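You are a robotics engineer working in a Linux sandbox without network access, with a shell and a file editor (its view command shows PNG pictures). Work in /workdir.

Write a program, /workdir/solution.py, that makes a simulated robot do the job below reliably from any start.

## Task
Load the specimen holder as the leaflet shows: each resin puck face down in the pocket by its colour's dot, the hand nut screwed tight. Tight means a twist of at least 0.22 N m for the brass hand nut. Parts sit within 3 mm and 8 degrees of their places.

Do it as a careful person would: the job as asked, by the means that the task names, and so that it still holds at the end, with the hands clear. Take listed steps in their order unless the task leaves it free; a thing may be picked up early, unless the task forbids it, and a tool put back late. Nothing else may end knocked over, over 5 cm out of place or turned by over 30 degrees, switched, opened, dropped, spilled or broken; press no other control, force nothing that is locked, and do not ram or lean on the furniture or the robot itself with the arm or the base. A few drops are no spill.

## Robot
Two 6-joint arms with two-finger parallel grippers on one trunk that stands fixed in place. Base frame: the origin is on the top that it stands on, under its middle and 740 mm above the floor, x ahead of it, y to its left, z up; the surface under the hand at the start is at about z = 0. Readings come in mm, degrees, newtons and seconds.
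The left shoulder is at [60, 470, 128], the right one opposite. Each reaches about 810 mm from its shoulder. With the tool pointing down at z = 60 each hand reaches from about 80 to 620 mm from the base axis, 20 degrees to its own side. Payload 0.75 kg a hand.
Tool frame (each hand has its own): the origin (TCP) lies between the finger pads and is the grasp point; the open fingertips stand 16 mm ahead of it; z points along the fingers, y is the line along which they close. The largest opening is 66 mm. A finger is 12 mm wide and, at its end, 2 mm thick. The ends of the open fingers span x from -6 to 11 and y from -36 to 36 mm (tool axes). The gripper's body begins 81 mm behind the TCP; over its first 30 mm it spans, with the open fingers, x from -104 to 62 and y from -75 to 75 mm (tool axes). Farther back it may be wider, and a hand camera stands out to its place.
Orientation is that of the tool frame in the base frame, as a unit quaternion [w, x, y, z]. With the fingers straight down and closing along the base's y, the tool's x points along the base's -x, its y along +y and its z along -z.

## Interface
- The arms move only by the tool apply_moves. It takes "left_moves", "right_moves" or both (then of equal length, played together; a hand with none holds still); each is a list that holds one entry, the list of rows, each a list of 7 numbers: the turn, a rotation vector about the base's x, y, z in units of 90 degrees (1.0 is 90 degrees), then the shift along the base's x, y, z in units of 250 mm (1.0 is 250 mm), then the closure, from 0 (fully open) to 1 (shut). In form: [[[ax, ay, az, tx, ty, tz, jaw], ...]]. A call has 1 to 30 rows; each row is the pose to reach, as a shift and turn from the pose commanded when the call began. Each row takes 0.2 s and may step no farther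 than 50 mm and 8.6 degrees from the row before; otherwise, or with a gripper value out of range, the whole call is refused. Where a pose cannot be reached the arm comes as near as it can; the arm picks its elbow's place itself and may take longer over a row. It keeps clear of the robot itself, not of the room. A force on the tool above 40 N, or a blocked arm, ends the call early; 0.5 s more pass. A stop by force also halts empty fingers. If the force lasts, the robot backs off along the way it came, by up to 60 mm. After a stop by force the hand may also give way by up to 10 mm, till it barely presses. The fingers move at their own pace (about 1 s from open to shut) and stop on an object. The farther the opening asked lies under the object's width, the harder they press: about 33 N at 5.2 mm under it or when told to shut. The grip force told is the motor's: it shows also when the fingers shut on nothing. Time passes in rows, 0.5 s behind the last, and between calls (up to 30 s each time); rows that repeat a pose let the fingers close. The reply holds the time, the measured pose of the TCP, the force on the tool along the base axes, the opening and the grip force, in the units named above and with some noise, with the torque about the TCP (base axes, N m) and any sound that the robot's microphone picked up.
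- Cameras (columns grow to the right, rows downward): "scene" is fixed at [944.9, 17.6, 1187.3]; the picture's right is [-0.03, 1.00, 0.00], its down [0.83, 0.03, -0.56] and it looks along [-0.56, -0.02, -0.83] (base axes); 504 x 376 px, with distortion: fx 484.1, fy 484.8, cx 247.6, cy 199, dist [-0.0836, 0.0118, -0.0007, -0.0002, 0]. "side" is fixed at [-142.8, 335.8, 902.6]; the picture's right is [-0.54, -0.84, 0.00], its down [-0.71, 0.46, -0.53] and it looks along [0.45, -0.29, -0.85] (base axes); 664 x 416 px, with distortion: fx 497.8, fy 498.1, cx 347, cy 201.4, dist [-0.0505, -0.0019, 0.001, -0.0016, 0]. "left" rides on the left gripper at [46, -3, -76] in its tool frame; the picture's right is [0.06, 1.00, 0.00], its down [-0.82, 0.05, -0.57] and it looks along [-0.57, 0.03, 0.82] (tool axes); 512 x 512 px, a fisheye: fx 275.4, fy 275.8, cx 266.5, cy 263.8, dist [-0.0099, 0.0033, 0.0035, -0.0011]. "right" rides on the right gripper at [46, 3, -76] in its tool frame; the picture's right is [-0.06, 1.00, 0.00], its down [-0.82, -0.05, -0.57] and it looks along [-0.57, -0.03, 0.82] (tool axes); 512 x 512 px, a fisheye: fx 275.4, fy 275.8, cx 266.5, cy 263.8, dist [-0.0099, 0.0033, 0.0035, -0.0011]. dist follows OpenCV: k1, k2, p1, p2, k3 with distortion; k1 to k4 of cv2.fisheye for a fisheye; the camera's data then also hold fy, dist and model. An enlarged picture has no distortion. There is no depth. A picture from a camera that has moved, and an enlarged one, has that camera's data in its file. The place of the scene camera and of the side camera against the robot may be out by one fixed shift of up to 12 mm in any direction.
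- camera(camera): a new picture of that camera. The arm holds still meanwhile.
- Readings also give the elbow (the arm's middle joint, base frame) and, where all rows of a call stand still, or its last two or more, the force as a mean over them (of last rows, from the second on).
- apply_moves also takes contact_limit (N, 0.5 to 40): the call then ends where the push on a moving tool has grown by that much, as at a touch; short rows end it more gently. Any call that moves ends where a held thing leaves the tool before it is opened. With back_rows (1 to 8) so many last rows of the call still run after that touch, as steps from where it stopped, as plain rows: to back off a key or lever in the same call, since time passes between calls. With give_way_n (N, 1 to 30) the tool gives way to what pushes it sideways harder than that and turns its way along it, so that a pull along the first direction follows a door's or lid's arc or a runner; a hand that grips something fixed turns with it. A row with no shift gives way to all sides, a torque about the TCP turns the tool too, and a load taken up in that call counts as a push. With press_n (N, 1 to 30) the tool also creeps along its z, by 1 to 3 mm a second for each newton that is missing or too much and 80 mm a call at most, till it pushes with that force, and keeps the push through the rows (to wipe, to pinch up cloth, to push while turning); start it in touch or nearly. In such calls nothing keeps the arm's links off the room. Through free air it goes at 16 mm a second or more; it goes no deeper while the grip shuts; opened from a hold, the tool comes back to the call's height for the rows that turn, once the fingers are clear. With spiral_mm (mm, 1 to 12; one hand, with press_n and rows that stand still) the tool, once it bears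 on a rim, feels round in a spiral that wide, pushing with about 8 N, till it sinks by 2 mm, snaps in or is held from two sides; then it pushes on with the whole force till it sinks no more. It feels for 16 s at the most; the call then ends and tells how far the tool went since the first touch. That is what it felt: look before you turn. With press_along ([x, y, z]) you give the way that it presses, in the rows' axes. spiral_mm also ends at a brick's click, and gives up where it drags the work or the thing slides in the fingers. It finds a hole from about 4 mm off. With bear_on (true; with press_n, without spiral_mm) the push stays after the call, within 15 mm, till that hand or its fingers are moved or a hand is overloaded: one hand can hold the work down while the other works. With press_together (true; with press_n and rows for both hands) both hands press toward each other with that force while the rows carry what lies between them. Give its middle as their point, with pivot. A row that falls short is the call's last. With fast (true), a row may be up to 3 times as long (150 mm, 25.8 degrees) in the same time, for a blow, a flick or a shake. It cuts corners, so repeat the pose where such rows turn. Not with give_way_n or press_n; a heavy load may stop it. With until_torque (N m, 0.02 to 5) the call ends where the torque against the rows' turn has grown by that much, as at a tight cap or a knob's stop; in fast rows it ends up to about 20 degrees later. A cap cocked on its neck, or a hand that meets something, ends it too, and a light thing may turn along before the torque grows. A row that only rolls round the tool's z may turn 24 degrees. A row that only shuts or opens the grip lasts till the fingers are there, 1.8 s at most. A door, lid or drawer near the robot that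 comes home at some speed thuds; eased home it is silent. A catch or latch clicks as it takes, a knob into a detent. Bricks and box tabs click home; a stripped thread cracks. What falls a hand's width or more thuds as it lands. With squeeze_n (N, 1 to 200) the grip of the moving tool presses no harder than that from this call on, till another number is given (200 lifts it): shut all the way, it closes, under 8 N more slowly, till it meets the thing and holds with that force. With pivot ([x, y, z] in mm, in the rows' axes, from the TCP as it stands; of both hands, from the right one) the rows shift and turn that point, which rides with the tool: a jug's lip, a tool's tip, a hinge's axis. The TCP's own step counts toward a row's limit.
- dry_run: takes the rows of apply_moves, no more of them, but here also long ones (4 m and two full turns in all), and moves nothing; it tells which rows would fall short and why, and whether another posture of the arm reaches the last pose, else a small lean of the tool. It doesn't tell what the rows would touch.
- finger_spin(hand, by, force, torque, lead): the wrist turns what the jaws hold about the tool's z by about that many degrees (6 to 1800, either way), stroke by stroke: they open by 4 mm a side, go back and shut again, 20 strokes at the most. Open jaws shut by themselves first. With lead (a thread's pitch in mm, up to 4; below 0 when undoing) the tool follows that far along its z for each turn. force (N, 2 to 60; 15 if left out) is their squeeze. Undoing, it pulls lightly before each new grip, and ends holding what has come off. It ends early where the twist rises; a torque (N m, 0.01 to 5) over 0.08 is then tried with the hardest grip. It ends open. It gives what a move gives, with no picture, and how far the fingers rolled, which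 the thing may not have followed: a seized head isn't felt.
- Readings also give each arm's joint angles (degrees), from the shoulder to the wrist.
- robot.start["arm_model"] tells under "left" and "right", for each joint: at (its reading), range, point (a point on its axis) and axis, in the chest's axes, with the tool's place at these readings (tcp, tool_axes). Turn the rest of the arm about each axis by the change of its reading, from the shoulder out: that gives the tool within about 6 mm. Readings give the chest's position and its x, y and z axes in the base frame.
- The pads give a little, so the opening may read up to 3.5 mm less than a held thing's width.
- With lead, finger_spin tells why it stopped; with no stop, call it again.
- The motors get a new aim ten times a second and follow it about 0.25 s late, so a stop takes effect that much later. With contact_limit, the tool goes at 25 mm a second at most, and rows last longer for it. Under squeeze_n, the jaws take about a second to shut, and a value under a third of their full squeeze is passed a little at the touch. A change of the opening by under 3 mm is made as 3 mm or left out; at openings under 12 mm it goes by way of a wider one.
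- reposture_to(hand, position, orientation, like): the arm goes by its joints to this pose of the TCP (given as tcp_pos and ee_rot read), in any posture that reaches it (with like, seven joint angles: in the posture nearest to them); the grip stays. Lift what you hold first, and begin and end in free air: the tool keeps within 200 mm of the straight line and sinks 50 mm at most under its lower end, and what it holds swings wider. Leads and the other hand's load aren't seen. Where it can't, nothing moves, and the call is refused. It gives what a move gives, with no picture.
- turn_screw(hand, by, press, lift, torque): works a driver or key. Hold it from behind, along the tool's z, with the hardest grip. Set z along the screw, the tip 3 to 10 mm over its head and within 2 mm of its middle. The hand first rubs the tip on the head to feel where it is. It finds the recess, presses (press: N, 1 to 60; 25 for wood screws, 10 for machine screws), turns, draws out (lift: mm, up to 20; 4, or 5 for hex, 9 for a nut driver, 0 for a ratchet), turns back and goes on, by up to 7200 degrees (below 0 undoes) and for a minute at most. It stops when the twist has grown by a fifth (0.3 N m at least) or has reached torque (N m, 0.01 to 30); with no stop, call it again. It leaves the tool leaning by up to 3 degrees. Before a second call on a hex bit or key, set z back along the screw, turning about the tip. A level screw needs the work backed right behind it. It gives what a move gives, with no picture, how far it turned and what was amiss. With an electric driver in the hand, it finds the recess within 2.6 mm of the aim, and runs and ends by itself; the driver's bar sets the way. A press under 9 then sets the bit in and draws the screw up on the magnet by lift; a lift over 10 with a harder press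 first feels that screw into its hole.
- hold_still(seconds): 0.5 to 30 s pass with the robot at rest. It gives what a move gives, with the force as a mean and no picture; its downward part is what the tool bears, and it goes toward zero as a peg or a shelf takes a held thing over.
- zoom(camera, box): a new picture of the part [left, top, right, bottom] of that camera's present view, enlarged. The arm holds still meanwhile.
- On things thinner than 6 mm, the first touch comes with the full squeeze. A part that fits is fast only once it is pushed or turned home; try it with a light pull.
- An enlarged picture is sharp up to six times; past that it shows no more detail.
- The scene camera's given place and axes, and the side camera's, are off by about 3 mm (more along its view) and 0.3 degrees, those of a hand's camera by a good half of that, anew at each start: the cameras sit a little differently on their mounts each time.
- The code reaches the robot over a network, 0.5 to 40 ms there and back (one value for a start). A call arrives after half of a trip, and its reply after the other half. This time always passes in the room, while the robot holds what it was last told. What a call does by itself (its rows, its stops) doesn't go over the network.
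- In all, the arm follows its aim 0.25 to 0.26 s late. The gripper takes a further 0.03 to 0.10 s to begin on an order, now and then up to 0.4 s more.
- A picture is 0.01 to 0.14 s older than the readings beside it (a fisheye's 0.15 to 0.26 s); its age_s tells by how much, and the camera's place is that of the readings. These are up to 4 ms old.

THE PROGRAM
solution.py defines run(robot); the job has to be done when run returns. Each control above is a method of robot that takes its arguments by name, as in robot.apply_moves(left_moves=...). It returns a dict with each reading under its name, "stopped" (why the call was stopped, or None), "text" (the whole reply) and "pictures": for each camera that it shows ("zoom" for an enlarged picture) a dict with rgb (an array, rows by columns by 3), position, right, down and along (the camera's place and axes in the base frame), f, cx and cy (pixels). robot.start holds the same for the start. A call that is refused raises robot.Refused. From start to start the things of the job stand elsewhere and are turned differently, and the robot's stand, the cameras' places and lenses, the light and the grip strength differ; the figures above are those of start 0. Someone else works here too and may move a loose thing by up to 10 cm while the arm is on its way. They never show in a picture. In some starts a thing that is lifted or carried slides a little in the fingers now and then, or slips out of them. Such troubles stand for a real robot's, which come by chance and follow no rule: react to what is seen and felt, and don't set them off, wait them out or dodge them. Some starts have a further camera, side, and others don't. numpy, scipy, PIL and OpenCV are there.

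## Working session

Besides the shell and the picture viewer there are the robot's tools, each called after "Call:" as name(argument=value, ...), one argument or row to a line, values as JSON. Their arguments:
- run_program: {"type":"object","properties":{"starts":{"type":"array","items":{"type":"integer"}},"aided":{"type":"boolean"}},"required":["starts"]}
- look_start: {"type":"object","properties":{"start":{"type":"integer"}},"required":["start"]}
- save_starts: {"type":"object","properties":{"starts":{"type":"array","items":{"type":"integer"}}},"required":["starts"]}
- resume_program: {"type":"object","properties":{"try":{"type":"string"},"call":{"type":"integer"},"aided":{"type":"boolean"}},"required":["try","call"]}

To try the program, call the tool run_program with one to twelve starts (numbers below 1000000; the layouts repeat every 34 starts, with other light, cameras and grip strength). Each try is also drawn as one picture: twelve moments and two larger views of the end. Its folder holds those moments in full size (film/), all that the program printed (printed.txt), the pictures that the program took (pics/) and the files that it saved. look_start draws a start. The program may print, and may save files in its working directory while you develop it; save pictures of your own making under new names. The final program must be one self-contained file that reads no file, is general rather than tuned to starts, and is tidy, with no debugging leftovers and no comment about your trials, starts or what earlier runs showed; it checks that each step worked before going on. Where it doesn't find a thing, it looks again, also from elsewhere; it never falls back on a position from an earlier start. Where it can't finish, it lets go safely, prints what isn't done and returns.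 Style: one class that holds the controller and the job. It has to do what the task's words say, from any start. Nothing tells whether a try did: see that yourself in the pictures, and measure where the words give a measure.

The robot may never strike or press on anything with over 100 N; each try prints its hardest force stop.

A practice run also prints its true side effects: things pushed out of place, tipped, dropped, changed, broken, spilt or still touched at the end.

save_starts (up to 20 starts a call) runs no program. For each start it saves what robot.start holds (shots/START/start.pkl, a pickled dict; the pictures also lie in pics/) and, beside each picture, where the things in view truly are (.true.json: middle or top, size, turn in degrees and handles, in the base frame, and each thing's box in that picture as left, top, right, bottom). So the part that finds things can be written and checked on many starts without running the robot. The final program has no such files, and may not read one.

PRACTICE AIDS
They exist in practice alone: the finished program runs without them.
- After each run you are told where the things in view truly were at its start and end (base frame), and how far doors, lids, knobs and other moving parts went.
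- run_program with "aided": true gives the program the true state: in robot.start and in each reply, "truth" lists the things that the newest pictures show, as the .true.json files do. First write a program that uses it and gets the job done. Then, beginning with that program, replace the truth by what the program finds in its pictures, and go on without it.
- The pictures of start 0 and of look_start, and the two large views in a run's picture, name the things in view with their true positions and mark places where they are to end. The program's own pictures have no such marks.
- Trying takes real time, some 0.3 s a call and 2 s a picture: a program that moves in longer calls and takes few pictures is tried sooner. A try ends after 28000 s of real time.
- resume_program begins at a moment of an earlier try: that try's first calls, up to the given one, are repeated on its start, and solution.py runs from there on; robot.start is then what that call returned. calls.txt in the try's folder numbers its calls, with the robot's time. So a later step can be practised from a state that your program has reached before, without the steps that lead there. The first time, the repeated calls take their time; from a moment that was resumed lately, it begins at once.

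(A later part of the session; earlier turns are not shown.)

Call:
run_program(
  starts=[34,46,47,48,49,51,52,60,61,65,93,98],
)

```text
start 34: the program ran to its end; ended at 1468 s after 959 calls; force stops 0; side effects: none; picture: runs/019_start34/film.png
truly, at the start (base frame, mm): levelling plate middle [309.0, -21.0, 38.0], turned -86.0 degrees; silver pocket disc middle [360.0, 185.0, 30.0], turned -95.0 degrees; brass drive pin middle [430.0, 344.0, 20.0], turned 150.0 degrees; brass drive pin middle [371.0, 295.0, 29.0], turned -95.0 degrees; brass drive pin middle [290.0, 344.0, 20.0], turned -115.0 degrees; red resin puck middle [239.0, -264.0, 30.0], turned -87.0 degrees; yellow resin puck middle [208.0, 70.0, 12.0], turned 106.0 degrees; green resin puck middle [221.0, 323.0, 30.0], turned -81.0 degrees; blue resin puck middle [236.0, -196.0, 30.0], turned -87.0 degrees; black resin puck middle [227.0, 238.0, 30.0], turned -151.0 degrees; white resin puck middle [242.0, -332.0, 30.0], turned -87.0 degrees; blue pressure plate middle [367.0, -230.0, 28.0], turned -87.0 degrees; brass hand nut middle [306.0, -353.0, 26.0], turned -76.0 degrees; beige specimen holder board middle [331.0, -260.0, 9.0], turned -87.0 degrees; grey specimen holder board middle [324.0, 212.0, 9.0], turned -95.0 degrees; specimen holder leaflet middle [592.0, -14.0, 133.0], turned -88.0 degrees
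truly, at the end (base frame, mm): levelling plate middle [309.0, -21.0, 38.0], turned -86.0 degrees; silver pocket disc middle [309.0, -22.0, 24.0], turned -85.0 degrees; brass drive pin middle [345.0, -74.0, 33.0], turned 93.0 degrees; brass drive pin middle [245.0, -26.0, 33.0], turned -153.0 degrees; brass drive pin middle [336.0, 36.0, 33.0], turned -156.0 degrees; red resin puck middle [313.0, -74.0, 24.0], turned -78.0 degrees; yellow resin puck middle [356.0, -45.0, 24.0], turned -70.0 degrees; green resin puck middle [352.0, 7.0, 24.0], turned -106.0 degrees; blue resin puck middle [305.0, 30.0, 24.0], turned -82.0 degrees; black resin puck middle [262.0, 1.0, 24.0], turned -172.0 degrees; white resin puck middle [266.0, -51.0, 24.0], turned -64.0 degrees; blue pressure plate middle [309.0, -21.0, 46.0], turned -86.0 degrees; brass hand nut middle [309.0, -21.0, 64.0], turned -77.0 degrees; beige specimen holder board middle [331.0, -260.0, 9.0], turned -87.0 degrees; grey specimen holder board middle [323.0, 212.0, 9.0], turned -95.0 degrees; yellow polishing cloth middle [100.0, -733.0, 19.0], its own corners [[45.0, -735.0, 1.0], [100.0, -815.0, 1.0], [151.0, -812.0, 5.0], [89.0, -594.0, 1.0]], 27% lying open
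white puck: the right hand stopped: INJECTED drop at [ 268.7 -279.1  115.2]
green puck: the left hand stopped: INJECTED drop at [353.7  46.  139.5]
first pin: the left hand stopped: INJECTED drop at [393.7 103.7 127.4]
nut: the right hand stopped: INJECTED drop at [ 351.8 -249.7  115.3]
The holder is loaded and the nut is tight.

start 46: the program ran to its end; ended at 1346 s after 889 calls; force stops 0; side effects: none; picture: runs/019_start46/film.png
truly, at the start (base frame, mm): levelling plate middle [292.0, -4.0, 38.0], turned -88.0 degrees; silver pocket disc middle [373.0, 201.0, 30.0], turned -90.0 degrees; brass drive pin middle [466.0, 310.0, 20.0], turned 124.0 degrees; brass drive pin middle [326.0, 341.0, 20.0], turned -168.0 degrees; brass drive pin middle [320.0, 312.0, 29.0], turned -90.0 degrees; red resin puck middle [248.0, -252.0, 30.0], turned -91.0 degrees; yellow resin puck middle [243.0, 157.0, 30.0], turned -90.0 degrees; green resin puck middle [152.0, 261.0, 12.0], turned -2.0 degrees; blue resin puck middle [240.0, -174.0, 30.0], turned 133.0 degrees; black resin puck middle [243.0, 225.0, 30.0], turned -90.0 degrees; white resin puck middle [247.0, -320.0, 30.0], turned -91.0 degrees; blue pressure plate middle [373.0, -197.0, 28.0], turned 2.0 degrees; brass hand nut middle [329.0, -338.0, 26.0], turned -118.0 degrees; specimen holder leaflet middle [595.0, 17.0, 133.0], turned -88.0 degrees; beige specimen holder board middle [340.0, -253.0, 9.0], turned -91.0 degrees; grey specimen holder board middle [335.0, 225.0, 9.0], turned -90.0 degrees
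truly, at the end (base frame, mm): levelling plate middle [292.0, -4.0, 38.0], turned -88.0 degrees; silver pocket disc middle [293.0, -4.0, 24.0], turned -89.0 degrees; brass drive pin middle [323.0, 52.0, 33.0], turned 74.0 degrees; brass drive pin middle [228.0, -6.0, 33.0], turned 118.0 degrees; brass drive pin middle [326.0, -59.0, 33.0], turned -112.0 degrees; red resin puck middle [294.0, -56.0, 24.0], turned -81.0 degrees; yellow resin puck middle [338.0, -29.0, 24.0], turned -78.0 degrees; green resin puck middle [337.0, 23.0, 24.0], turned 1.0 degrees; blue resin puck middle [291.0, 48.0, 24.0], turned 137.0 degrees; black resin puck middle [247.0, 21.0, 24.0], turned -94.0 degrees; white resin puck middle [248.0, -31.0, 24.0], turned -68.0 degrees; blue pressure plate middle [292.0, -5.0, 46.0], turned 31.0 degrees; brass hand nut middle [292.0, -4.0, 64.0], turned -118.0 degrees; beige specimen holder board middle [340.0, -253.0, 9.0], turned -91.0 degrees; grey specimen holder board middle [335.0, 225.0, 9.0], turned -90.0 degrees; yellow polishing cloth middle [100.0, -733.0, 19.0], its own corners [[45.0, -735.0, 1.0], [100.0, -815.0, 1.0], [151.0, -812.0, 5.0], [89.0, -594.0, 1.0]], 27% lying open
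disc: the left hand stopped: INJECTED drop at [372.5 198.7  96.6]
green puck: the left hand stopped: INJECTED drop at [306.8  49.  131.4]
second pin: the left hand stopped: INJECTED drop at [340.3 296.7 129.4]
plate: the right hand stopped: stopped in row 7 (right hand): the held thing left the tool; the commanded pose is now the measured one
The holder is loaded and the nut is tight.

start 47: the program ran to its end; ended at 1242 s after 844 calls; force stops 0; side effects: none; picture: runs/019_start47/film.png
truly, at the start (base frame, mm): levelling plate middle [294.0, -15.0, 38.0], turned -81.0 degrees; silver pocket disc middle [373.0, 201.0, 30.0], turned -90.0 degrees; brass drive pin middle [430.0, 312.0, 29.0], turned -90.0 degrees; brass drive pin middle [462.0, 343.0, 20.0], turned 147.0 degrees; brass drive pin middle [382.0, 344.0, 20.0], turned -169.0 degrees; red resin puck middle [224.0, -252.0, 30.0], turned -39.0 degrees; yellow resin puck middle [243.0, 157.0, 30.0], turned -90.0 degrees; green resin puck middle [169.0, 322.0, 12.0], turned 36.0 degrees; blue resin puck middle [236.0, -203.0, 30.0], turned -99.0 degrees; black resin puck middle [241.0, 242.0, 30.0], turned 132.0 degrees; white resin puck middle [221.0, -315.0, 30.0], turned 173.0 degrees; blue pressure plate middle [358.0, -263.0, 28.0], turned -99.0 degrees; brass hand nut middle [294.0, -391.0, 26.0], turned 127.0 degrees; grey specimen holder board middle [335.0, 225.0, 9.0], turned -90.0 degrees; specimen holder leaflet middle [595.0, 21.0, 133.0], turned -92.0 degrees; beige specimen holder board middle [316.0, -284.0, 9.0], turned -99.0 degrees
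truly, at the end (base frame, mm): levelling plate middle [294.0, -15.0, 38.0], turned -81.0 degrees; silver pocket disc middle [294.0, -16.0, 24.0], turned -81.0 degrees; brass drive pin middle [335.0, -65.0, 33.0], turned -127.0 degrees; brass drive pin middle [317.0, 44.0, 33.0], turned 61.0 degrees; brass drive pin middle [231.0, -26.0, 33.0], turned 132.0 degrees; red resin puck middle [303.0, -67.0, 24.0], turned -33.0 degrees; yellow resin puck middle [343.0, -34.0, 24.0], turned -76.0 degrees; green resin puck middle [335.0, 17.0, 24.0], turned 48.0 degrees; blue resin puck middle [286.0, 35.0, 24.0], turned -90.0 degrees; black resin puck middle [246.0, 2.0, 24.0], turned 123.0 degrees; white resin puck middle [254.0, -49.0, 24.0], turned -166.0 degrees; blue pressure plate middle [294.0, -16.0, 46.0], turned -81.0 degrees; brass hand nut middle [294.0, -15.0, 64.0], turned 136.0 degrees; beige specimen holder board middle [316.0, -284.0, 9.0], turned -99.0 degrees; grey specimen holder board middle [335.0, 225.0, 9.0], turned -90.0 degrees; yellow polishing cloth middle [100.0, -733.0, 19.0], its own corners [[45.0, -735.0, 1.0], [100.0, -815.0, 1.0], [151.0, -812.0, 5.0], [89.0, -594.0, 1.0]], 27% lying open
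disc: the left hand stopped: INJECTED drop at [368.  139.4 107.9]
black puck: the left hand stopped: INJECTED drop at [248.6  17.6 125.2]
second pin: the left hand stopped: INJECTED drop at [430.7 315.1  92. ]
The holder is loaded and the nut is tight.

start 48: the program ran to its end; ended at 1457 s after 957 calls; force stops 0; side effects: none; picture: runs/019_start48/film.png
truly, at the start (base frame, mm): levelling plate middle [349.0, -3.0, 38.0], turned -171.0 degrees; silver pocket disc middle [373.0, 201.0, 30.0], turned -90.0 degrees; brass drive pin middle [430.0, 312.0, 29.0], turned -90.0 degrees; brass drive pin middle [375.0, 312.0, 29.0], turned -90.0 degrees; brass drive pin middle [430.0, 342.0, 20.0], turned -24.0 degrees; red resin puck middle [260.0, -312.0, 30.0], turned 61.0 degrees; yellow resin puck middle [231.0, 166.0, 30.0], turned -93.0 degrees; green resin puck middle [150.0, 276.0, 12.0], turned -131.0 degrees; blue resin puck middle [232.0, -221.0, 30.0], turned -47.0 degrees; black resin puck middle [243.0, 225.0, 30.0], turned -90.0 degrees; white resin puck middle [246.0, -371.0, 30.0], turned -104.0 degrees; blue pressure plate middle [362.0, -225.0, 28.0], turned -77.0 degrees; brass hand nut middle [443.0, -340.0, 26.0], turned 174.0 degrees; grey specimen holder board middle [335.0, 225.0, 9.0], turned -90.0 degrees; beige specimen holder board middle [331.0, -261.0, 9.0], turned -77.0 degrees; specimen holder leaflet middle [596.0, 11.0, 133.0], turned -90.0 degrees
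truly, at the end (base frame, mm): levelling plate middle [349.0, -3.0, 38.0], turned -171.0 degrees; silver pocket disc middle [349.0, -4.0, 24.0], turned -172.0 degrees; brass drive pin middle [340.0, 59.0, 33.0], turned -108.0 degrees; brass drive pin middle [299.0, -43.0, 33.0], turned -126.0 degrees; brass drive pin middle [408.0, -28.0, 33.0], turned -162.0 degrees; red resin puck middle [297.0, -11.0, 24.0], turned 78.0 degrees; yellow resin puck middle [329.0, -52.0, 24.0], turned -108.0 degrees; green resin puck middle [381.0, -45.0, 24.0], turned -31.0 degrees; blue resin puck middle [401.0, 4.0, 24.0], turned -56.0 degrees; black resin puck middle [369.0, 44.0, 24.0], turned -102.0 degrees; white resin puck middle [317.0, 38.0, 24.0], turned -127.0 degrees; blue pressure plate middle [349.0, -3.0, 46.0], turned -52.0 degrees; brass hand nut middle [349.0, -3.0, 64.0], turned 177.0 degrees; beige specimen holder board middle [331.0, -261.0, 9.0], turned -77.0 degrees; grey specimen holder board middle [335.0, 225.0, 9.0], turned -90.0 degrees; yellow polishing cloth middle [101.0, -733.0, 19.0], its own corners [[45.0, -735.0, 1.0], [100.0, -815.0, 1.0], [151.0, -812.0, 5.0], [90.0, -594.0, 1.0]], 27% lying open
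white puck: the right hand stopped: INJECTED drop at [ 246.3 -369.3   95.5]
blue puck: the right hand stopped: INJECTED drop at [ 232.8 -219.5   94.9]
third pin: the left hand stopped: INJECTED drop at [312.5 -38.1 139.9]
plate: the right hand stopped: INJECTED drop at [ 364.8 -224.4   89.4]
The holder is loaded and the nut is tight.

start 49: the program ran to its end; ended at 2312 s after 1235 calls; force stops 0; side effects: none; picture: runs/019_start49/film.png
truly, at the start (base frame, mm): levelling plate middle [288.0, -11.0, 38.0], turned -79.0 degrees; silver pocket disc middle [373.0, 201.0, 30.0], turned -90.0 degrees; brass drive pin middle [312.0, 341.0, 20.0], turned -168.0 degrees; brass drive pin middle [375.0, 312.0, 29.0], turned -90.0 degrees; brass drive pin middle [320.0, 312.0, 29.0], turned -90.0 degrees; red resin puck middle [238.0, -277.0, 30.0], turned -116.0 degrees; yellow resin puck middle [256.0, 139.0, 30.0], turned -63.0 degrees; green resin puck middle [165.0, 275.0, 12.0], turned -50.0 degrees; blue resin puck middle [256.0, -196.0, 30.0], turned -95.0 degrees; black resin puck middle [243.0, 225.0, 30.0], turned -90.0 degrees; white resin puck middle [245.0, -331.0, 30.0], turned -95.0 degrees; blue pressure plate middle [382.0, -246.0, 28.0], turned -95.0 degrees; brass hand nut middle [382.0, -378.0, 26.0], turned -141.0 degrees; grey specimen holder board middle [335.0, 225.0, 9.0], turned -90.0 degrees; specimen holder leaflet middle [590.0, -10.0, 133.0], turned -90.0 degrees; beige specimen holder board middle [342.0, -271.0, 9.0], turned -95.0 degrees
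truly, at the end (base frame, mm): levelling plate middle [288.0, -11.0, 38.0], turned -79.0 degrees; silver pocket disc middle [288.0, -11.0, 24.0], turned -78.0 degrees; brass drive pin middle [226.0, -24.0, 33.0], turned 109.0 degrees; brass drive pin middle [309.0, 49.0, 33.0], turned -124.0 degrees; brass drive pin middle [330.0, -57.0, 34.0], turned -112.0 degrees; red resin puck middle [299.0, -63.0, 24.0], turned -114.0 degrees; yellow resin puck middle [338.0, -28.0, 24.0], turned -121.0 degrees; green resin puck middle [327.0, 23.0, 24.0], turned -56.0 degrees; blue resin puck middle [278.0, 39.0, 24.0], turned -81.0 degrees; black resin puck middle [239.0, 5.0, 24.0], turned -81.0 degrees; white resin puck middle [249.0, -46.0, 24.0], turned -66.0 degrees; blue pressure plate middle [336.0, -94.0, 45.0], turned -78.0 degrees; brass hand nut middle [382.0, -378.0, 26.0], turned -141.0 degrees; beige specimen holder board middle [342.0, -271.0, 9.0], turned -95.0 degrees; grey specimen holder board middle [335.0, 225.0, 9.0], turned -90.0 degrees; yellow polishing cloth middle [100.0, -733.0, 19.0], its own corners [[45.0, -735.0, 1.0], [100.0, -815.0, 1.0], [151.0, -812.0, 5.0], [89.0, -594.0, 1.0]], 27% lying open
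black puck: the left hand stopped: INJECTED drop at [245.  222.3  94.5]
yellow puck: the left hand stopped: INJECTED drop at [336.  -15.  125.3]
third pin: the left hand stopped: INJECTED drop at [318.  312.8  94. ]
third pin: the hand cannot bring it over its place
third pin: the hand cannot bring it over its place
third pin: the left hand stopped: stopped in row 8 (left hand): the held thing left the tool; the commanded pose is now the measured one
plate: the right hand stopped: INJECTED drop at [291.6  -6.9 123.5]
plate: the plate is no longer where it was
plate: the plate is no longer where it was
plate: the plate is no longer where it was
plate: the plate is no longer where it was
plate: neither hand can get at it
plate: neither hand can get at it
plate: neither hand can get at it
plate: neither hand can get at it
plate: neither hand can get at it
Not done: plate, nut

start 51: the program ran to its end; ended at 1621 s after 946 calls; force stops 0; side effects: none; picture: runs/019_start51/film.png
truly, at the start (base frame, mm): levelling plate middle [290.0, -4.0, 38.0], turned -83.0 degrees; silver pocket disc middle [373.0, 201.0, 30.0], turned -90.0 degrees; brass drive pin middle [369.0, 343.0, 20.0], turned 147.0 degrees; brass drive pin middle [470.0, 333.0, 20.0], turned 105.0 degrees; brass drive pin middle [304.0, 342.0, 20.0], turned 90.0 degrees; red resin puck middle [262.0, -273.0, 30.0], turned 72.0 degrees; yellow resin puck middle [255.0, 153.0, 30.0], turned -33.0 degrees; green resin puck middle [227.0, 355.0, 12.0], turned -129.0 degrees; blue resin puck middle [251.0, -214.0, 30.0], turned 107.0 degrees; black resin puck middle [243.0, 225.0, 30.0], turned -90.0 degrees; white resin puck middle [257.0, -330.0, 30.0], turned -90.0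 degrees; blue pressure plate middle [387.0, -234.0, 28.0], turned -90.0 degrees; brass hand nut middle [401.0, -368.0, 26.0], turned -27.0 degrees; grey specimen holder board middle [335.0, 225.0, 9.0], turned -90.0 degrees; beige specimen holder board middle [349.0, -262.0, 9.0], turned -90.0 degrees; specimen holder leaflet middle [596.0, -7.0, 133.0], turned -91.0 degrees
truly, at the end (base frame, mm): levelling plate middle [290.0, -4.0, 38.0], turned -83.0 degrees; silver pocket disc middle [290.0, -4.0, 24.0], turned -83.0 degrees; brass drive pin middle [227.0, -11.0, 33.0], turned 96.0 degrees; brass drive pin middle [316.0, 55.0, 33.0], turned 51.0 degrees; brass drive pin middle [296.0, 108.0, 6.0], turned 86.0 degrees; red resin puck middle [296.0, -56.0, 24.0], turned 89.0 degrees; yellow resin puck middle [337.0, -24.0, 24.0], turned -23.0 degrees; green resin puck middle [332.0, 27.0, 24.0], turned -139.0 degrees; blue resin puck middle [284.0, 48.0, 24.0], turned -72.0 degrees; black resin puck middle [242.0, 16.0, 24.0], turned -103.0 degrees; white resin puck middle [248.0, -35.0, 24.0], turned -60.0 degrees; blue pressure plate middle [387.0, -234.0, 28.0], turned -90.0 degrees; brass hand nut middle [401.0, -368.0, 26.0], turned -27.0 degrees; beige specimen holder board middle [349.0, -262.0, 9.0], turned -90.0 degrees; grey specimen holder board middle [335.0, 225.0, 9.0], turned -90.0 degrees; yellow polishing cloth middle [100.0, -733.0, 19.0], its own corners [[45.0, -735.0, 1.0], [100.0, -815.0, 1.0], [151.0, -812.0, 5.0], [89.0, -594.0, 1.0]], 27% lying open
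blue puck: the right hand stopped: INJECTED drop at [293.6 -54.2 135.5]
first pin: the left hand stopped: INJECTED drop at [253.5  12.5 133.8]
first pin: neither hand can get at it
first pin: neither hand can get at it
first pin: neither hand can get at it
first pin: neither hand can get at it
first pin: neither hand can get at it
first pin: neither hand can get at it
first pin: neither hand can get at it
first pin: neither hand can get at it
first pin: neither hand can get at it
Not done: first pin, plate, nut

start 52: the program ran to its end; ended at 1421 s after 916 calls; force stops 0; side effects: none; picture: runs/019_start52/film.png
truly, at the start (base frame, mm): levelling plate middle [288.0, -20.0, 38.0], turned -89.0 degrees; silver pocket disc middle [362.0, 202.0, 30.0], turned -87.0 degrees; brass drive pin middle [413.0, 316.0, 29.0], turned -87.0 degrees; brass drive pin middle [358.0, 313.0, 29.0], turned -87.0 degrees; brass drive pin middle [466.0, 325.0, 20.0], turned -80.0 degrees; red resin puck middle [249.0, -260.0, 30.0], turned -88.0 degrees; yellow resin puck middle [235.0, 151.0, 30.0], turned -87.0 degrees; green resin puck middle [240.0, 316.0, 30.0], turned -38.0 degrees; blue resin puck middle [266.0, -210.0, 30.0], turned -161.0 degrees; black resin puck middle [231.0, 219.0, 30.0], turned -87.0 degrees; white resin puck middle [265.0, -337.0, 30.0], turned 4.0 degrees; blue pressure plate middle [378.0, -227.0, 28.0], turned -88.0 degrees; brass hand nut middle [337.0, -353.0, 26.0], turned -128.0 degrees; grey specimen holder board middle [323.0, 224.0, 9.0], turned -87.0 degrees; beige specimen holder board middle [341.0, -256.0, 9.0], turned -88.0 degrees; specimen holder leaflet middle [590.0, 1.0, 133.0], turned -89.0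 degrees
truly, at the end (base frame, mm): levelling plate middle [288.0, -20.0, 38.0], turned -89.0 degrees; silver pocket disc middle [288.0, -20.0, 24.0], turned -89.0 degrees; brass drive pin middle [224.0, -21.0, 33.0], turned -164.0 degrees; brass drive pin middle [321.0, -75.0, 33.0], turned -143.0 degrees; brass drive pin middle [319.0, 36.0, 33.0], turned -128.0 degrees; red resin puck middle [289.0, -72.0, 24.0], turned -71.0 degrees; yellow resin puck middle [333.0, -45.0, 24.0], turned -2.0 degrees; green resin puck middle [333.0, 7.0, 24.0], turned -57.0 degrees; blue resin puck middle [287.0, 32.0, 24.0], turned -148.0 degrees; black resin puck middle [242.0, 5.0, 24.0], turned -92.0 degrees; white resin puck middle [244.0, -47.0, 24.0], turned 27.0 degrees; blue pressure plate middle [288.0, -20.0, 46.0], turned -89.0 degrees; brass hand nut middle [288.0, -20.0, 64.0], turned -126.0 degrees; beige specimen holder board middle [341.0, -256.0, 9.0], turned -88.0 degrees; grey specimen holder board middle [323.0, 224.0, 9.0], turned -87.0 degrees; yellow polishing cloth middle [100.0, -733.0, 19.0], its own corners [[45.0, -735.0, 1.0], [100.0, -815.0, 1.0], [151.0, -812.0, 5.0], [89.0, -594.0, 1.0]], 27% lying open
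disc: the left hand stopped: INJECTED drop at [365.8 204.7  95.2]
blue puck: the right hand stopped: INJECTED drop at [ 269.7 -206.5   94.5]
yellow puck: the left hand stopped: INJECTED drop at [336.4 -42.3 122.8]
first pin: the left hand stopped: INJECTED drop at [415.3 317.9  93. ]
The holder is loaded and the nut is tight.

start 60: the program ran to its end; ended at 1365 s after 872 calls; force stops 0; side effects: none; picture: runs/019_start60/film.png
truly, at the start (base frame, mm): levelling plate middle [306.0, -9.0, 38.0], turned 107.0 degrees; silver pocket disc middle [373.0, 201.0, 30.0], turned -90.0 degrees; brass drive pin middle [430.0, 312.0, 29.0], turned -90.0 degrees; brass drive pin middle [417.0, 362.0, 6.0], turned -5.0 degrees; brass drive pin middle [320.0, 312.0, 29.0], turned -90.0 degrees; red resin puck middle [236.0, -262.0, 30.0], turned -90.0 degrees; yellow resin puck middle [243.0, 157.0, 30.0], turned -90.0 degrees; green resin puck middle [235.0, 366.0, 12.0], turned 91.0 degrees; blue resin puck middle [231.0, -217.0, 30.0], turned 85.0 degrees; black resin puck middle [258.0, 218.0, 30.0], turned -100.0 degrees; white resin puck middle [237.0, -330.0, 30.0], turned -90.0 degrees; blue pressure plate middle [366.0, -233.0, 28.0], turned -90.0 degrees; brass hand nut middle [445.0, -342.0, 26.0], turned -4.0 degrees; grey specimen holder board middle [335.0, 225.0, 9.0], turned -90.0 degrees; beige specimen holder board middle [328.0, -261.0, 9.0], turned -90.0 degrees; specimen holder leaflet middle [588.0, -68.0, 133.0], turned -90.0 degrees
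truly, at the end (base frame, mm): levelling plate middle [306.0, -9.0, 38.0], turned 107.0 degrees; silver pocket disc middle [307.0, -9.0, 24.0], turned 107.0 degrees; brass drive pin middle [260.0, 35.0, 33.0], turned -138.0 degrees; brass drive pin middle [368.0, 11.0, 33.0], turned -155.0 degrees; brass drive pin middle [293.0, -71.0, 33.0], turned -125.0 degrees; red resin puck middle [291.0, 41.0, 24.0], turned -58.0 degrees; yellow resin puck middle [256.0, 3.0, 24.0], turned -84.0 degrees; green resin puck middle [271.0, -46.0, 24.0], turned 75.0 degrees; blue resin puck middle [322.0, -58.0, 24.0], turned 95.0 degrees; black resin puck middle [358.0, -21.0, 24.0], turned -102.0 degrees; white resin puck middle [342.0, 30.0, 24.0], turned -71.0 degrees; blue pressure plate middle [307.0, -8.0, 46.0], turned -13.0 degrees; brass hand nut middle [306.0, -9.0, 64.0], turned 31.0 degrees; beige specimen holder board middle [328.0, -261.0, 9.0], turned -90.0 degrees; grey specimen holder board middle [335.0, 225.0, 9.0], turned -90.0 degrees; yellow polishing cloth middle [100.0, -733.0, 19.0], its own corners [[45.0, -735.0, 1.0], [100.0, -815.0, 1.0], [151.0, -812.0, 5.0], [89.0, -594.0, 1.0]], 27% lying open
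green puck: the left hand stopped: INJECTED drop at [277.6 -52.8 119.4]
black puck: the left hand stopped: INJECTED drop at [348.   40.9 137.8]
plate: the right hand stopped: INJECTED drop at [345.8 -68.3 125.3]
nut: the right hand stopped: INJECTED drop at [ 451.6 -272.   139.3]
The holder is loaded and the nut is tight.

start 61: the program ran to its end; ended at 1725 s after 1133 calls; force stops 0; side effects: none; picture: runs/019_start61/film.png
truly, at the start (base frame, mm): levelling plate middle [286.0, -12.0, 38.0], turned -85.0 degrees; silver pocket disc middle [372.0, 195.0, 30.0], turned -92.0 degrees; brass drive pin middle [432.0, 304.0, 29.0], turned -92.0 degrees; brass drive pin middle [424.0, 342.0, 20.0], turned 5.0 degrees; brass drive pin middle [461.0, 344.0, 20.0], turned -90.0 degrees; red resin puck middle [227.0, -293.0, 30.0], turned 19.0 degrees; yellow resin puck middle [240.0, 155.0, 30.0], turned -92.0 degrees; green resin puck middle [259.0, 365.0, 12.0], turned -20.0 degrees; blue resin puck middle [229.0, -234.0, 30.0], turned -93.0 degrees; black resin puck middle [251.0, 234.0, 30.0], turned 81.0 degrees; white resin puck middle [218.0, -369.0, 30.0], turned -78.0 degrees; blue pressure plate middle [360.0, -238.0, 28.0], turned -84.0 degrees; brass hand nut middle [418.0, -345.0, 26.0], turned -84.0 degrees; specimen holder leaflet middle [593.0, -28.0, 133.0], turned -88.0 degrees; beige specimen holder board middle [325.0, -270.0, 9.0], turned -84.0 degrees; grey specimen holder board middle [334.0, 220.0, 9.0], turned -92.0 degrees
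truly, at the end (base frame, mm): levelling plate middle [286.0, -12.0, 38.0], turned -85.0 degrees; silver pocket disc middle [286.0, -13.0, 24.0], turned -84.0 degrees; brass drive pin middle [324.0, -64.0, 33.0], turned -133.0 degrees; brass drive pin middle [223.0, -19.0, 33.0], turned -96.0 degrees; brass drive pin middle [313.0, 46.0, 33.0], turned -146.0 degrees; red resin puck middle [291.0, -64.0, 24.0], turned 35.0 degrees; yellow resin puck middle [334.0, -35.0, 24.0], turned -69.0 degrees; green resin puck middle [329.0, 18.0, 24.0], turned -85.0 degrees; blue resin puck middle [281.0, 39.0, 24.0], turned -85.0 degrees; black resin puck middle [239.0, 8.0, 24.0], turned 66.0 degrees; white resin puck middle [244.0, -43.0, 24.0], turned -43.0 degrees; blue pressure plate middle [286.0, -12.0, 46.0], turned -84.0 degrees; brass hand nut middle [286.0, -12.0, 64.0], turned -71.0 degrees; beige specimen holder board middle [325.0, -270.0, 9.0], turned -84.0 degrees; grey specimen holder board middle [335.0, 220.0, 9.0], turned -92.0 degrees; yellow polishing cloth middle [100.0, -733.0, 19.0], its own corners [[45.0, -735.0, 1.0], [100.0, -815.0, 1.0], [151.0, -812.0, 5.0], [89.0, -594.0, 1.0]], 27% lying open
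disc: it is no longer where it was
black puck: the left hand stopped: INJECTED drop at [258.3 222.9  95.4]
white puck: the right hand stopped: INJECTED drop at [ 219.6 -372.3   95.5]
black puck: it does not go in
black puck: the hand cannot bring it over its place
second pin: the left hand stopped: INJECTED drop at [442.6 293.4  91.4]
plate: the right hand stopped: INJECTED drop at [ 361.7 -241.7   89. ]
nut: the right hand stopped: INJECTED drop at [ 423.6 -304.    91.4]
The holder is loaded and the nut is tight.

start 65: the program ran to its end; ended at 1679 s after 1096 calls; force stops 0; side effects: none; picture: runs/019_start65/film.png
truly, at the start (base frame, mm): levelling plate middle [292.0, 11.0, 38.0], turned -92.0 degrees; silver pocket disc middle [371.0, 214.0, 30.0], turned -85.0 degrees; brass drive pin middle [418.0, 329.0, 29.0], turned -85.0 degrees; brass drive pin middle [363.0, 324.0, 29.0], turned -85.0 degrees; brass drive pin middle [308.0, 320.0, 29.0], turned -85.0 degrees; red resin puck middle [256.0, -229.0, 30.0], turned -90.0 degrees; yellow resin puck middle [245.0, 158.0, 30.0], turned -85.0 degrees; green resin puck middle [145.0, 287.0, 12.0], turned 78.0 degrees; blue resin puck middle [261.0, -87.0, 15.0], turned 179.0 degrees; black resin puck middle [239.0, 226.0, 30.0], turned -85.0 degrees; white resin puck middle [272.0, -283.0, 30.0], turned 67.0 degrees; blue pressure plate middle [386.0, -202.0, 28.0], turned -90.0 degrees; brass hand nut middle [455.0, -353.0, 17.0], turned 0.0 degrees; grey specimen holder board middle [331.0, 234.0, 9.0], turned -85.0 degrees; beige specimen holder board middle [348.0, -229.0, 9.0], turned -90.0 degrees; specimen holder leaflet middle [590.0, -10.0, 133.0], turned -90.0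 degrees
truly, at the end (base frame, mm): levelling plate middle [292.0, 11.0, 38.0], turned -92.0 degrees; silver pocket disc middle [292.0, 11.0, 24.0], turned -92.0 degrees; brass drive pin middle [326.0, 65.0, 33.0], turned -126.0 degrees; brass drive pin middle [228.0, 13.0, 33.0], turned -177.0 degrees; brass drive pin middle [322.0, -46.0, 33.0], turned -107.0 degrees; red resin puck middle [291.0, -41.0, 24.0], turned -84.0 degrees; yellow resin puck middle [336.0, -17.0, 24.0], turned -87.0 degrees; green resin puck middle [338.0, 35.0, 24.0], turned 35.0 degrees; blue resin puck middle [294.0, 63.0, 24.0], turned 35.0 degrees; black resin puck middle [248.0, 38.0, 24.0], turned -95.0 degrees; white resin puck middle [246.0, -14.0, 24.0], turned 92.0 degrees; blue pressure plate middle [291.0, 11.0, 46.0], turned -92.0 degrees; brass hand nut middle [292.0, 11.0, 64.0], turned -101.0 degrees; grey specimen holder board middle [331.0, 234.0, 9.0], turned -85.0 degrees; beige specimen holder board middle [348.0, -229.0, 9.0], turned -90.0 degrees; yellow polishing cloth middle [100.0, -733.0, 19.0], its own corners [[45.0, -735.0, 1.0], [100.0, -815.0, 1.0], [151.0, -812.0, 5.0], [89.0, -594.0, 1.0]], 27% lying open
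green puck: the left hand stopped: INJECTED drop at [177.6 226.8 106.6]
red puck: the right hand stopped: INJECTED drop at [ 262.8 -222.8   95.9]
second pin: the left hand stopped: INJECTED drop at [361.6 282.7 102.8]
plate: the right hand stopped: INJECTED drop at [ 393.9 -196.2   90.3]
nut: the right hand stopped: INJECTED drop at [ 460.8 -356.5   71.6]
The holder is loaded and the nut is tight.

start 93: the program ran to its end; ended at 1953 s after 1042 calls; force stops 0; side effects: none; picture: runs/019_start93/film.png
truly, at the start (base frame, mm): levelling plate middle [313.0, -56.0, 38.0], turned -104.0 degrees; silver pocket disc middle [373.0, 151.0, 30.0], turned -90.0 degrees; brass drive pin middle [430.0, 262.0, 29.0], turned -90.0 degrees; brass drive pin middle [466.0, 295.0, 20.0], turned 78.0 degrees; brass drive pin middle [284.0, 311.0, 6.0], turned 3.0 degrees; red resin puck middle [248.0, -310.0, 30.0], turned -97.0 degrees; yellow resin puck middle [256.0, 118.0, 30.0], turned -78.0 degrees; green resin puck middle [163.0, 295.0, 12.0], turned -100.0 degrees; blue resin puck middle [264.0, -222.0, 30.0], turned -82.0 degrees; black resin puck middle [243.0, 175.0, 30.0], turned -90.0 degrees; white resin puck middle [254.0, -401.0, 30.0], turned 118.0 degrees; blue pressure plate middle [381.0, -297.0, 28.0], turned -97.0 degrees; brass hand nut middle [380.0, -404.0, 26.0], turned 173.0 degrees; grey specimen holder board middle [335.0, 175.0, 9.0], turned -90.0 degrees; beige specimen holder board middle [340.0, -320.0, 9.0], turned -97.0 degrees; specimen holder leaflet middle [598.0, -42.0, 133.0], turned -91.0 degrees
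truly, at the end (base frame, mm): levelling plate middle [313.0, -56.0, 38.0], turned -104.0 degrees; silver pocket disc middle [313.0, -56.0, 24.0], turned -104.0 degrees; brass drive pin middle [339.0, -121.0, 35.0], turned -117.0 degrees; brass drive pin middle [251.0, -41.0, 33.0], turned 32.0 degrees; brass drive pin middle [358.0, -10.0, 33.0], turned -164.0 degrees; red resin puck middle [301.0, -106.0, 24.0], turned 93.0 degrees; yellow resin puck middle [351.0, -92.0, 24.0], turned -58.0 degrees; green resin puck middle [363.0, -41.0, 24.0], turned -8.0 degrees; blue resin puck middle [325.0, -6.0, 24.0], turned -77.0 degrees; black resin puck middle [276.0, -20.0, 24.0], turned -101.0 degrees; white resin puck middle [263.0, -71.0, 24.0], turned 163.0 degrees; blue pressure plate middle [405.0, -122.0, 31.0], turned -91.0 degrees; brass hand nut middle [380.0, -404.0, 26.0], turned 173.0 degrees; beige specimen holder board middle [340.0, -320.0, 9.0], turned -97.0 degrees; grey specimen holder board middle [335.0, 175.0, 9.0], turned -90.0 degrees
red puck: the right hand stopped: INJECTED drop at [ 302.  -104.7  123.4]
white puck: the right hand stopped: INJECTED drop at [ 255.2 -403.1   95.1]
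second pin: the left hand stopped: INJECTED drop at [450.4 162.4 113.4]
plate: the right hand stopped: INJECTED drop at [315.5 -57.5 125.1]
plate: neither hand can get at it
plate: neither hand can get at it
plate: neither hand can get at it
plate: neither hand can get at it
plate: neither hand can get at it
plate: neither hand can get at it
plate: neither hand can get at it
plate: neither hand can get at it
plate: neither hand can get at it
Not done: plate, nut

start 98: the program ran to its end; ended at 1718 s after 1073 calls; force stops 0; side effects: none; picture: runs/019_start98/film.png
truly, at the start (base frame, mm): levelling plate middle [356.0, -16.0, 38.0], turned -166.0 degrees; silver pocket disc middle [373.0, 201.0, 30.0], turned -90.0 degrees; brass drive pin middle [267.0, 342.0, 20.0], turned -138.0 degrees; brass drive pin middle [356.0, 361.0, 6.0], turned 6.0 degrees; brass drive pin middle [320.0, 312.0, 29.0], turned -90.0 degrees; red resin puck middle [246.0, -298.0, 30.0], turned 85.0 degrees; yellow resin puck middle [243.0, 157.0, 30.0], turned -90.0 degrees; green resin puck middle [190.0, 363.0, 12.0], turned -86.0 degrees; blue resin puck middle [236.0, -208.0, 30.0], turned -83.0 degrees; black resin puck middle [243.0, 225.0, 30.0], turned -90.0 degrees; white resin puck middle [253.0, -343.0, 30.0], turned -83.0 degrees; blue pressure plate middle [370.0, -232.0, 28.0], turned -83.0 degrees; brass hand nut middle [331.0, -394.0, 17.0], turned 8.0 degrees; grey specimen holder board middle [335.0, 225.0, 9.0], turned -90.0 degrees; beige specimen holder board middle [336.0, -264.0, 9.0], turned -83.0 degrees; specimen holder leaflet middle [601.0, -3.0, 133.0], turned -89.0 degrees
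truly, at the end (base frame, mm): levelling plate middle [356.0, -16.0, 38.0], turned -166.0 degrees; silver pocket disc middle [356.0, -16.0, 24.0], turned -166.0 degrees; brass drive pin middle [341.0, 46.0, 33.0], turned -164.0 degrees; brass drive pin middle [418.0, -34.0, 33.0], turned 113.0 degrees; brass drive pin middle [310.0, -61.0, 33.0], turned -117.0 degrees; red resin puck middle [305.0, -28.0, 24.0], turned 47.0 degrees; yellow resin puck middle [341.0, -65.0, 24.0], turned -126.0 degrees; green resin puck middle [392.0, -54.0, 24.0], turned 22.0 degrees; blue resin puck middle [407.0, -3.0, 24.0], turned -100.0 degrees; black resin puck middle [371.0, 34.0, 24.0], turned -99.0 degrees; white resin puck middle [320.0, 22.0, 24.0], turned -42.0 degrees; blue pressure plate middle [356.0, -16.0, 46.0], turned -46.0 degrees; brass hand nut middle [356.0, -16.0, 64.0], turned 80.0 degrees; beige specimen holder board middle [336.0, -264.0, 9.0], turned -83.0 degrees; grey specimen holder board middle [335.0, 225.0, 9.0], turned -90.0 degrees; yellow polishing cloth middle [100.0, -733.0, 19.0], its own corners [[45.0, -735.0, 1.0], [100.0, -815.0, 1.0], [151.0, -812.0, 5.0], [89.0, -594.0, 1.0]], 27% lying open
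red puck: it is no longer where it was
red puck: the right hand stopped: INJECTED drop at [312.9 -40.9 125. ]
blue puck: the right hand stopped: INJECTED drop at [ 231.8 -206.7   93.8]
third pin: the left hand stopped: INJECTED drop at [352.  379.4  60. ]
plate: the right hand stopped: INJECTED drop at [ 377.5 -164.7  109.7]
nut: the right hand stopped: INJECTED drop at [ 348.6 -390.3   82.1]
The holder is loaded and the nut is tight.
```

```bash
cd /workdir; ls runs/019_start49/film; for s in 49 51 93; do echo == $s; grep -n "SETBACK\|INJECT\|plan\|find_large\|track plate\|held plate" runs/019_start$s/dbg.txt | tail -22 | cut -c1-190; done
```

```text
00_0s.png
01_54s.png
02_137s.png
03_218s.png
04_350s.png
05_554s.png
06_766s.png
07_1000s.png
08_1232s.png
09_1523s.png
10_1926s.png
11_2312s.png
== 49
282:[976 t1621 cpu189] SETBACK plate the plate is no longer where it was
284:[1008 t1690 cpu198] track plate False q0.20 sh5.63 [-2.2  1.1 -0.4  0.4  0.2 -0. ]
285:[1008 t1690 cpu211] find_large plate False [289.6  -9.6  99. ] T0.3
287:[1012 t1722 cpu214] track plate False q0.14 sh1.87 [ 0.2  2.5 -0.1  0.1 -0.3  0.5]
288:[1012 t1722 cpu214] SETBACK plate the plate is no longer where it was
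290:[1048 t1795 cpu224] track plate False q0.20 sh5.65 [-0.1  0.9 -3.5  1.1  0.5  0.7]
291:[1048 t1795 cpu236] find_large plate True [286.2  -5.7   8.2] T9.0
293:[1052 t1828 cpu240] track plate True q0.56 sh0.21 [-0.8 -0.3 -1.5 -0.4 -0.8  0.1]
297:[1052 t1828 cpu253] SETBACK plate neither hand can get at it
299:[1087 t1912 cpu264] track plate True q0.66 sh0.79 [ 0.4  0.7 -1.7 -0.6 -0.8 -0.1]
301:[1091 t1933 cpu267] track plate True q0.61 sh0.14 [-0.2  0.1 -2.  -0.5 -0.7  0. ]
305:[1091 t1933 cpu281] SETBACK plate neither hand can get at it
307:[1122 t2013 cpu288] track plate True q0.73 sh0.80 [ 0.4 -0.2  0.4 -0.6 -0.6 -0. ]
309:[1126 t2031 cpu291] track plate True q0.65 sh0.16 [-0.3 -0.5 -0.1 -0.1 -0.4  0. ]
313:[1126 t2031 cpu304] SETBACK plate neither hand can get at it
315:[1161 t2114 cpu312] track plate True q0.72 sh0.80 [ 0.4  0.2 -0.6 -0.6 -0.1 -0.1]
317:[1165 t2133 cpu315] track plate True q0.77 sh0.19 [ 0.1  0.4 -0.9  0.3  0.1  0. ]
321:[1165 t2133 cpu328] SETBACK plate neither hand can get at it
323:[1200 t2215 cpu336] track plate True q0.72 sh0.82 [ 0.  -0.8  0.6 -0.9 -0.3  0. ]
325:[1204 t2233 cpu339] track plate True q0.67 sh0.12 [-0.3  0.6 -0.5  0.3 -0.2 -0.1]
329:[1204 t2233 cpu352] SETBACK plate neither hand can get at it
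331:[1235 t2312 cpu359] track plate True q0.80 sh0.74 [ 0.  -0.1 -0.5 -0.2 -0.3 -0.1]
== 51
155:[513 t708 cpu62] STOPPED apply_moves INJECTED drop at [253.5  12.5 133.8]
156:[514 t709 cpu62] SETBACK first pin the left hand stopped: INJECTED drop at [253.5  12.5 133.8]
158:[546 t772 cpu65] track plate True q0.84 sh6.27 [ 0.   0.  -0.1 -0.   0.1  0. ]
162:[552 t793 cpu75] SETBACK first pin neither hand can get at it
164:[584 t863 cpu78] track plate True q0.84 sh6.22 [ 0.3  0.   0.4 -0.1 -0.1  0. ]
167:[588 t874 cpu81] plan left final cost 0.9 (0.3 0.6) lean 0(+0) 0(-0) open 30.0 19.0
182:[633 t930 cpu85] SETBACK first pin neither hand can get at it
184:[668 t998 cpu88] track plate True q0.83 sh7.94 [-0.  0.  0.  0. -0. -0.]
187:[674 t1014 cpu94] SETBACK first pin neither hand can get at it
189:[706 t1085 cpu97] track plate True q0.83 sh6.27 [ 0.   0.1 -0.1  0.  -0.   0. ]
192:[713 t1104 cpu102] SETBACK first pin neither hand can get at it
194:[744 t1169 cpu105] track plate True q0.82 sh6.28 [-0.1 -0.3 -0.1 -0.   0.1  0. ]
197:[750 t1186 cpu112] SETBACK first pin neither hand can get at it
199:[786 t1264 cpu116] track plate True q0.82 sh7.92 [ 0.1  0.2  0.1 -0.1 -0.1  0. ]
202:[793 t1284 cpu123] SETBACK first pin neither hand can get at it
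204:[824 t1349 cpu126] track plate True q0.83 sh6.16 [-0.1 -0.2 -0.3  0.1 -0.  -0. ]
207:[830 t1367 cpu133] SETBACK first pin neither hand can get at it
209:[862 t1438 cpu137] track plate True q0.83 sh6.27 [ 0.3  0.2  0.2  0.  -0.  -0. ]
212:[869 t1459 cpu147] SETBACK first pin neither hand can get at it
214:[904 t1531 cpu151] track plate True q0.82 sh7.93 [-0.2 -0.1  0.2 -0.   0.   0.1]
217:[911 t1552 cpu159] SETBACK first pin neither hand can get at it
219:[946 t1621 cpu163] track plate True q0.82 sh7.43 [ 0.  -0.  -0.1 -0.1  0.1 -0. ]
== 93
250:[781 t1279 cpu143] track plate True q0.65 sh0.92 [ 0.9  0.   0.   0.5 -0.2 -0.3]
252:[785 t1297 cpu146] track plate True q0.63 sh0.17 [-0.7  0.2 -0.2  0.1 -0.1  0.3]
256:[785 t1297 cpu157] SETBACK plate neither hand can get at it
258:[820 t1378 cpu161] track plate True q0.79 sh0.97 [ 1.1 -0.3 -0.3  0.1 -0.4  0.6]
260:[824 t1392 cpu164] track plate True q0.81 sh0.14 [-0.9  0.3  0.   0.1 -0.1  0.5]
264:[824 t1392 cpu176] SETBACK plate neither hand can get at it
266:[855 t1468 cpu184] track plate True q0.63 sh0.88 [ 1.1 -0.6 -0.2 -0.1 -0.6 -0.3]
268:[859 t1486 cpu187] track plate True q0.71 sh0.17 [-0.3  0.4  0.1  0.1 -0.3 -0.1]
272:[859 t1486 cpu197] SETBACK plate neither hand can get at it
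274:[890 t1562 cpu204] track plate True q0.71 sh0.97 [ 0.3 -0.5 -0.3 -0.2 -0.5 -0.4]
276:[894 t1579 cpu207] track plate True q0.69 sh0.15 [-1.   0.7 -0.1  0.1  0.4  0.6]
280:[894 t1579 cpu218] SETBACK plate neither hand can get at it
282:[929 t1659 cpu225] track plate True q0.75 sh1.00 [ 0.8 -0.3 -0.2  0.1  0.2 -0.1]
284:[933 t1676 cpu228] track plate True q0.69 sh0.16 [-0.7  0.2  0.4 -0.2  0.2  0.2]
288:[933 t1676 cpu240] SETBACK plate neither hand can get at it
290:[968 t1756 cpu250] track plate True q0.66 sh1.11 [ 1.2 -0.6 -0.3  0.5 -0.3 -0.6]
292:[972 t1776 cpu253] track plate True q0.70 sh0.15 [-1.5  1.  -0.1  0.1  0.3  0.3]
296:[972 t1776 cpu265] SETBACK plate neither hand can get at it
298:[1003 t1853 cpu274] track plate True q0.70 sh0.98 [ 1.  -1.1  0.2 -0.3 -0.2 -0.7]
300:[1007 t1872 cpu276] track plate True q0.67 sh0.14 [-0.9  0.7  0.2 -0.1  0.1  0.7]
304:[1007 t1872 cpu288] SETBACK plate neither hand can get at it
306:[1042 t1953 cpu292] track plate True q0.74 sh1.00 [ 1.2  0.2 -0.1  0.   0.2 -0.1]
```

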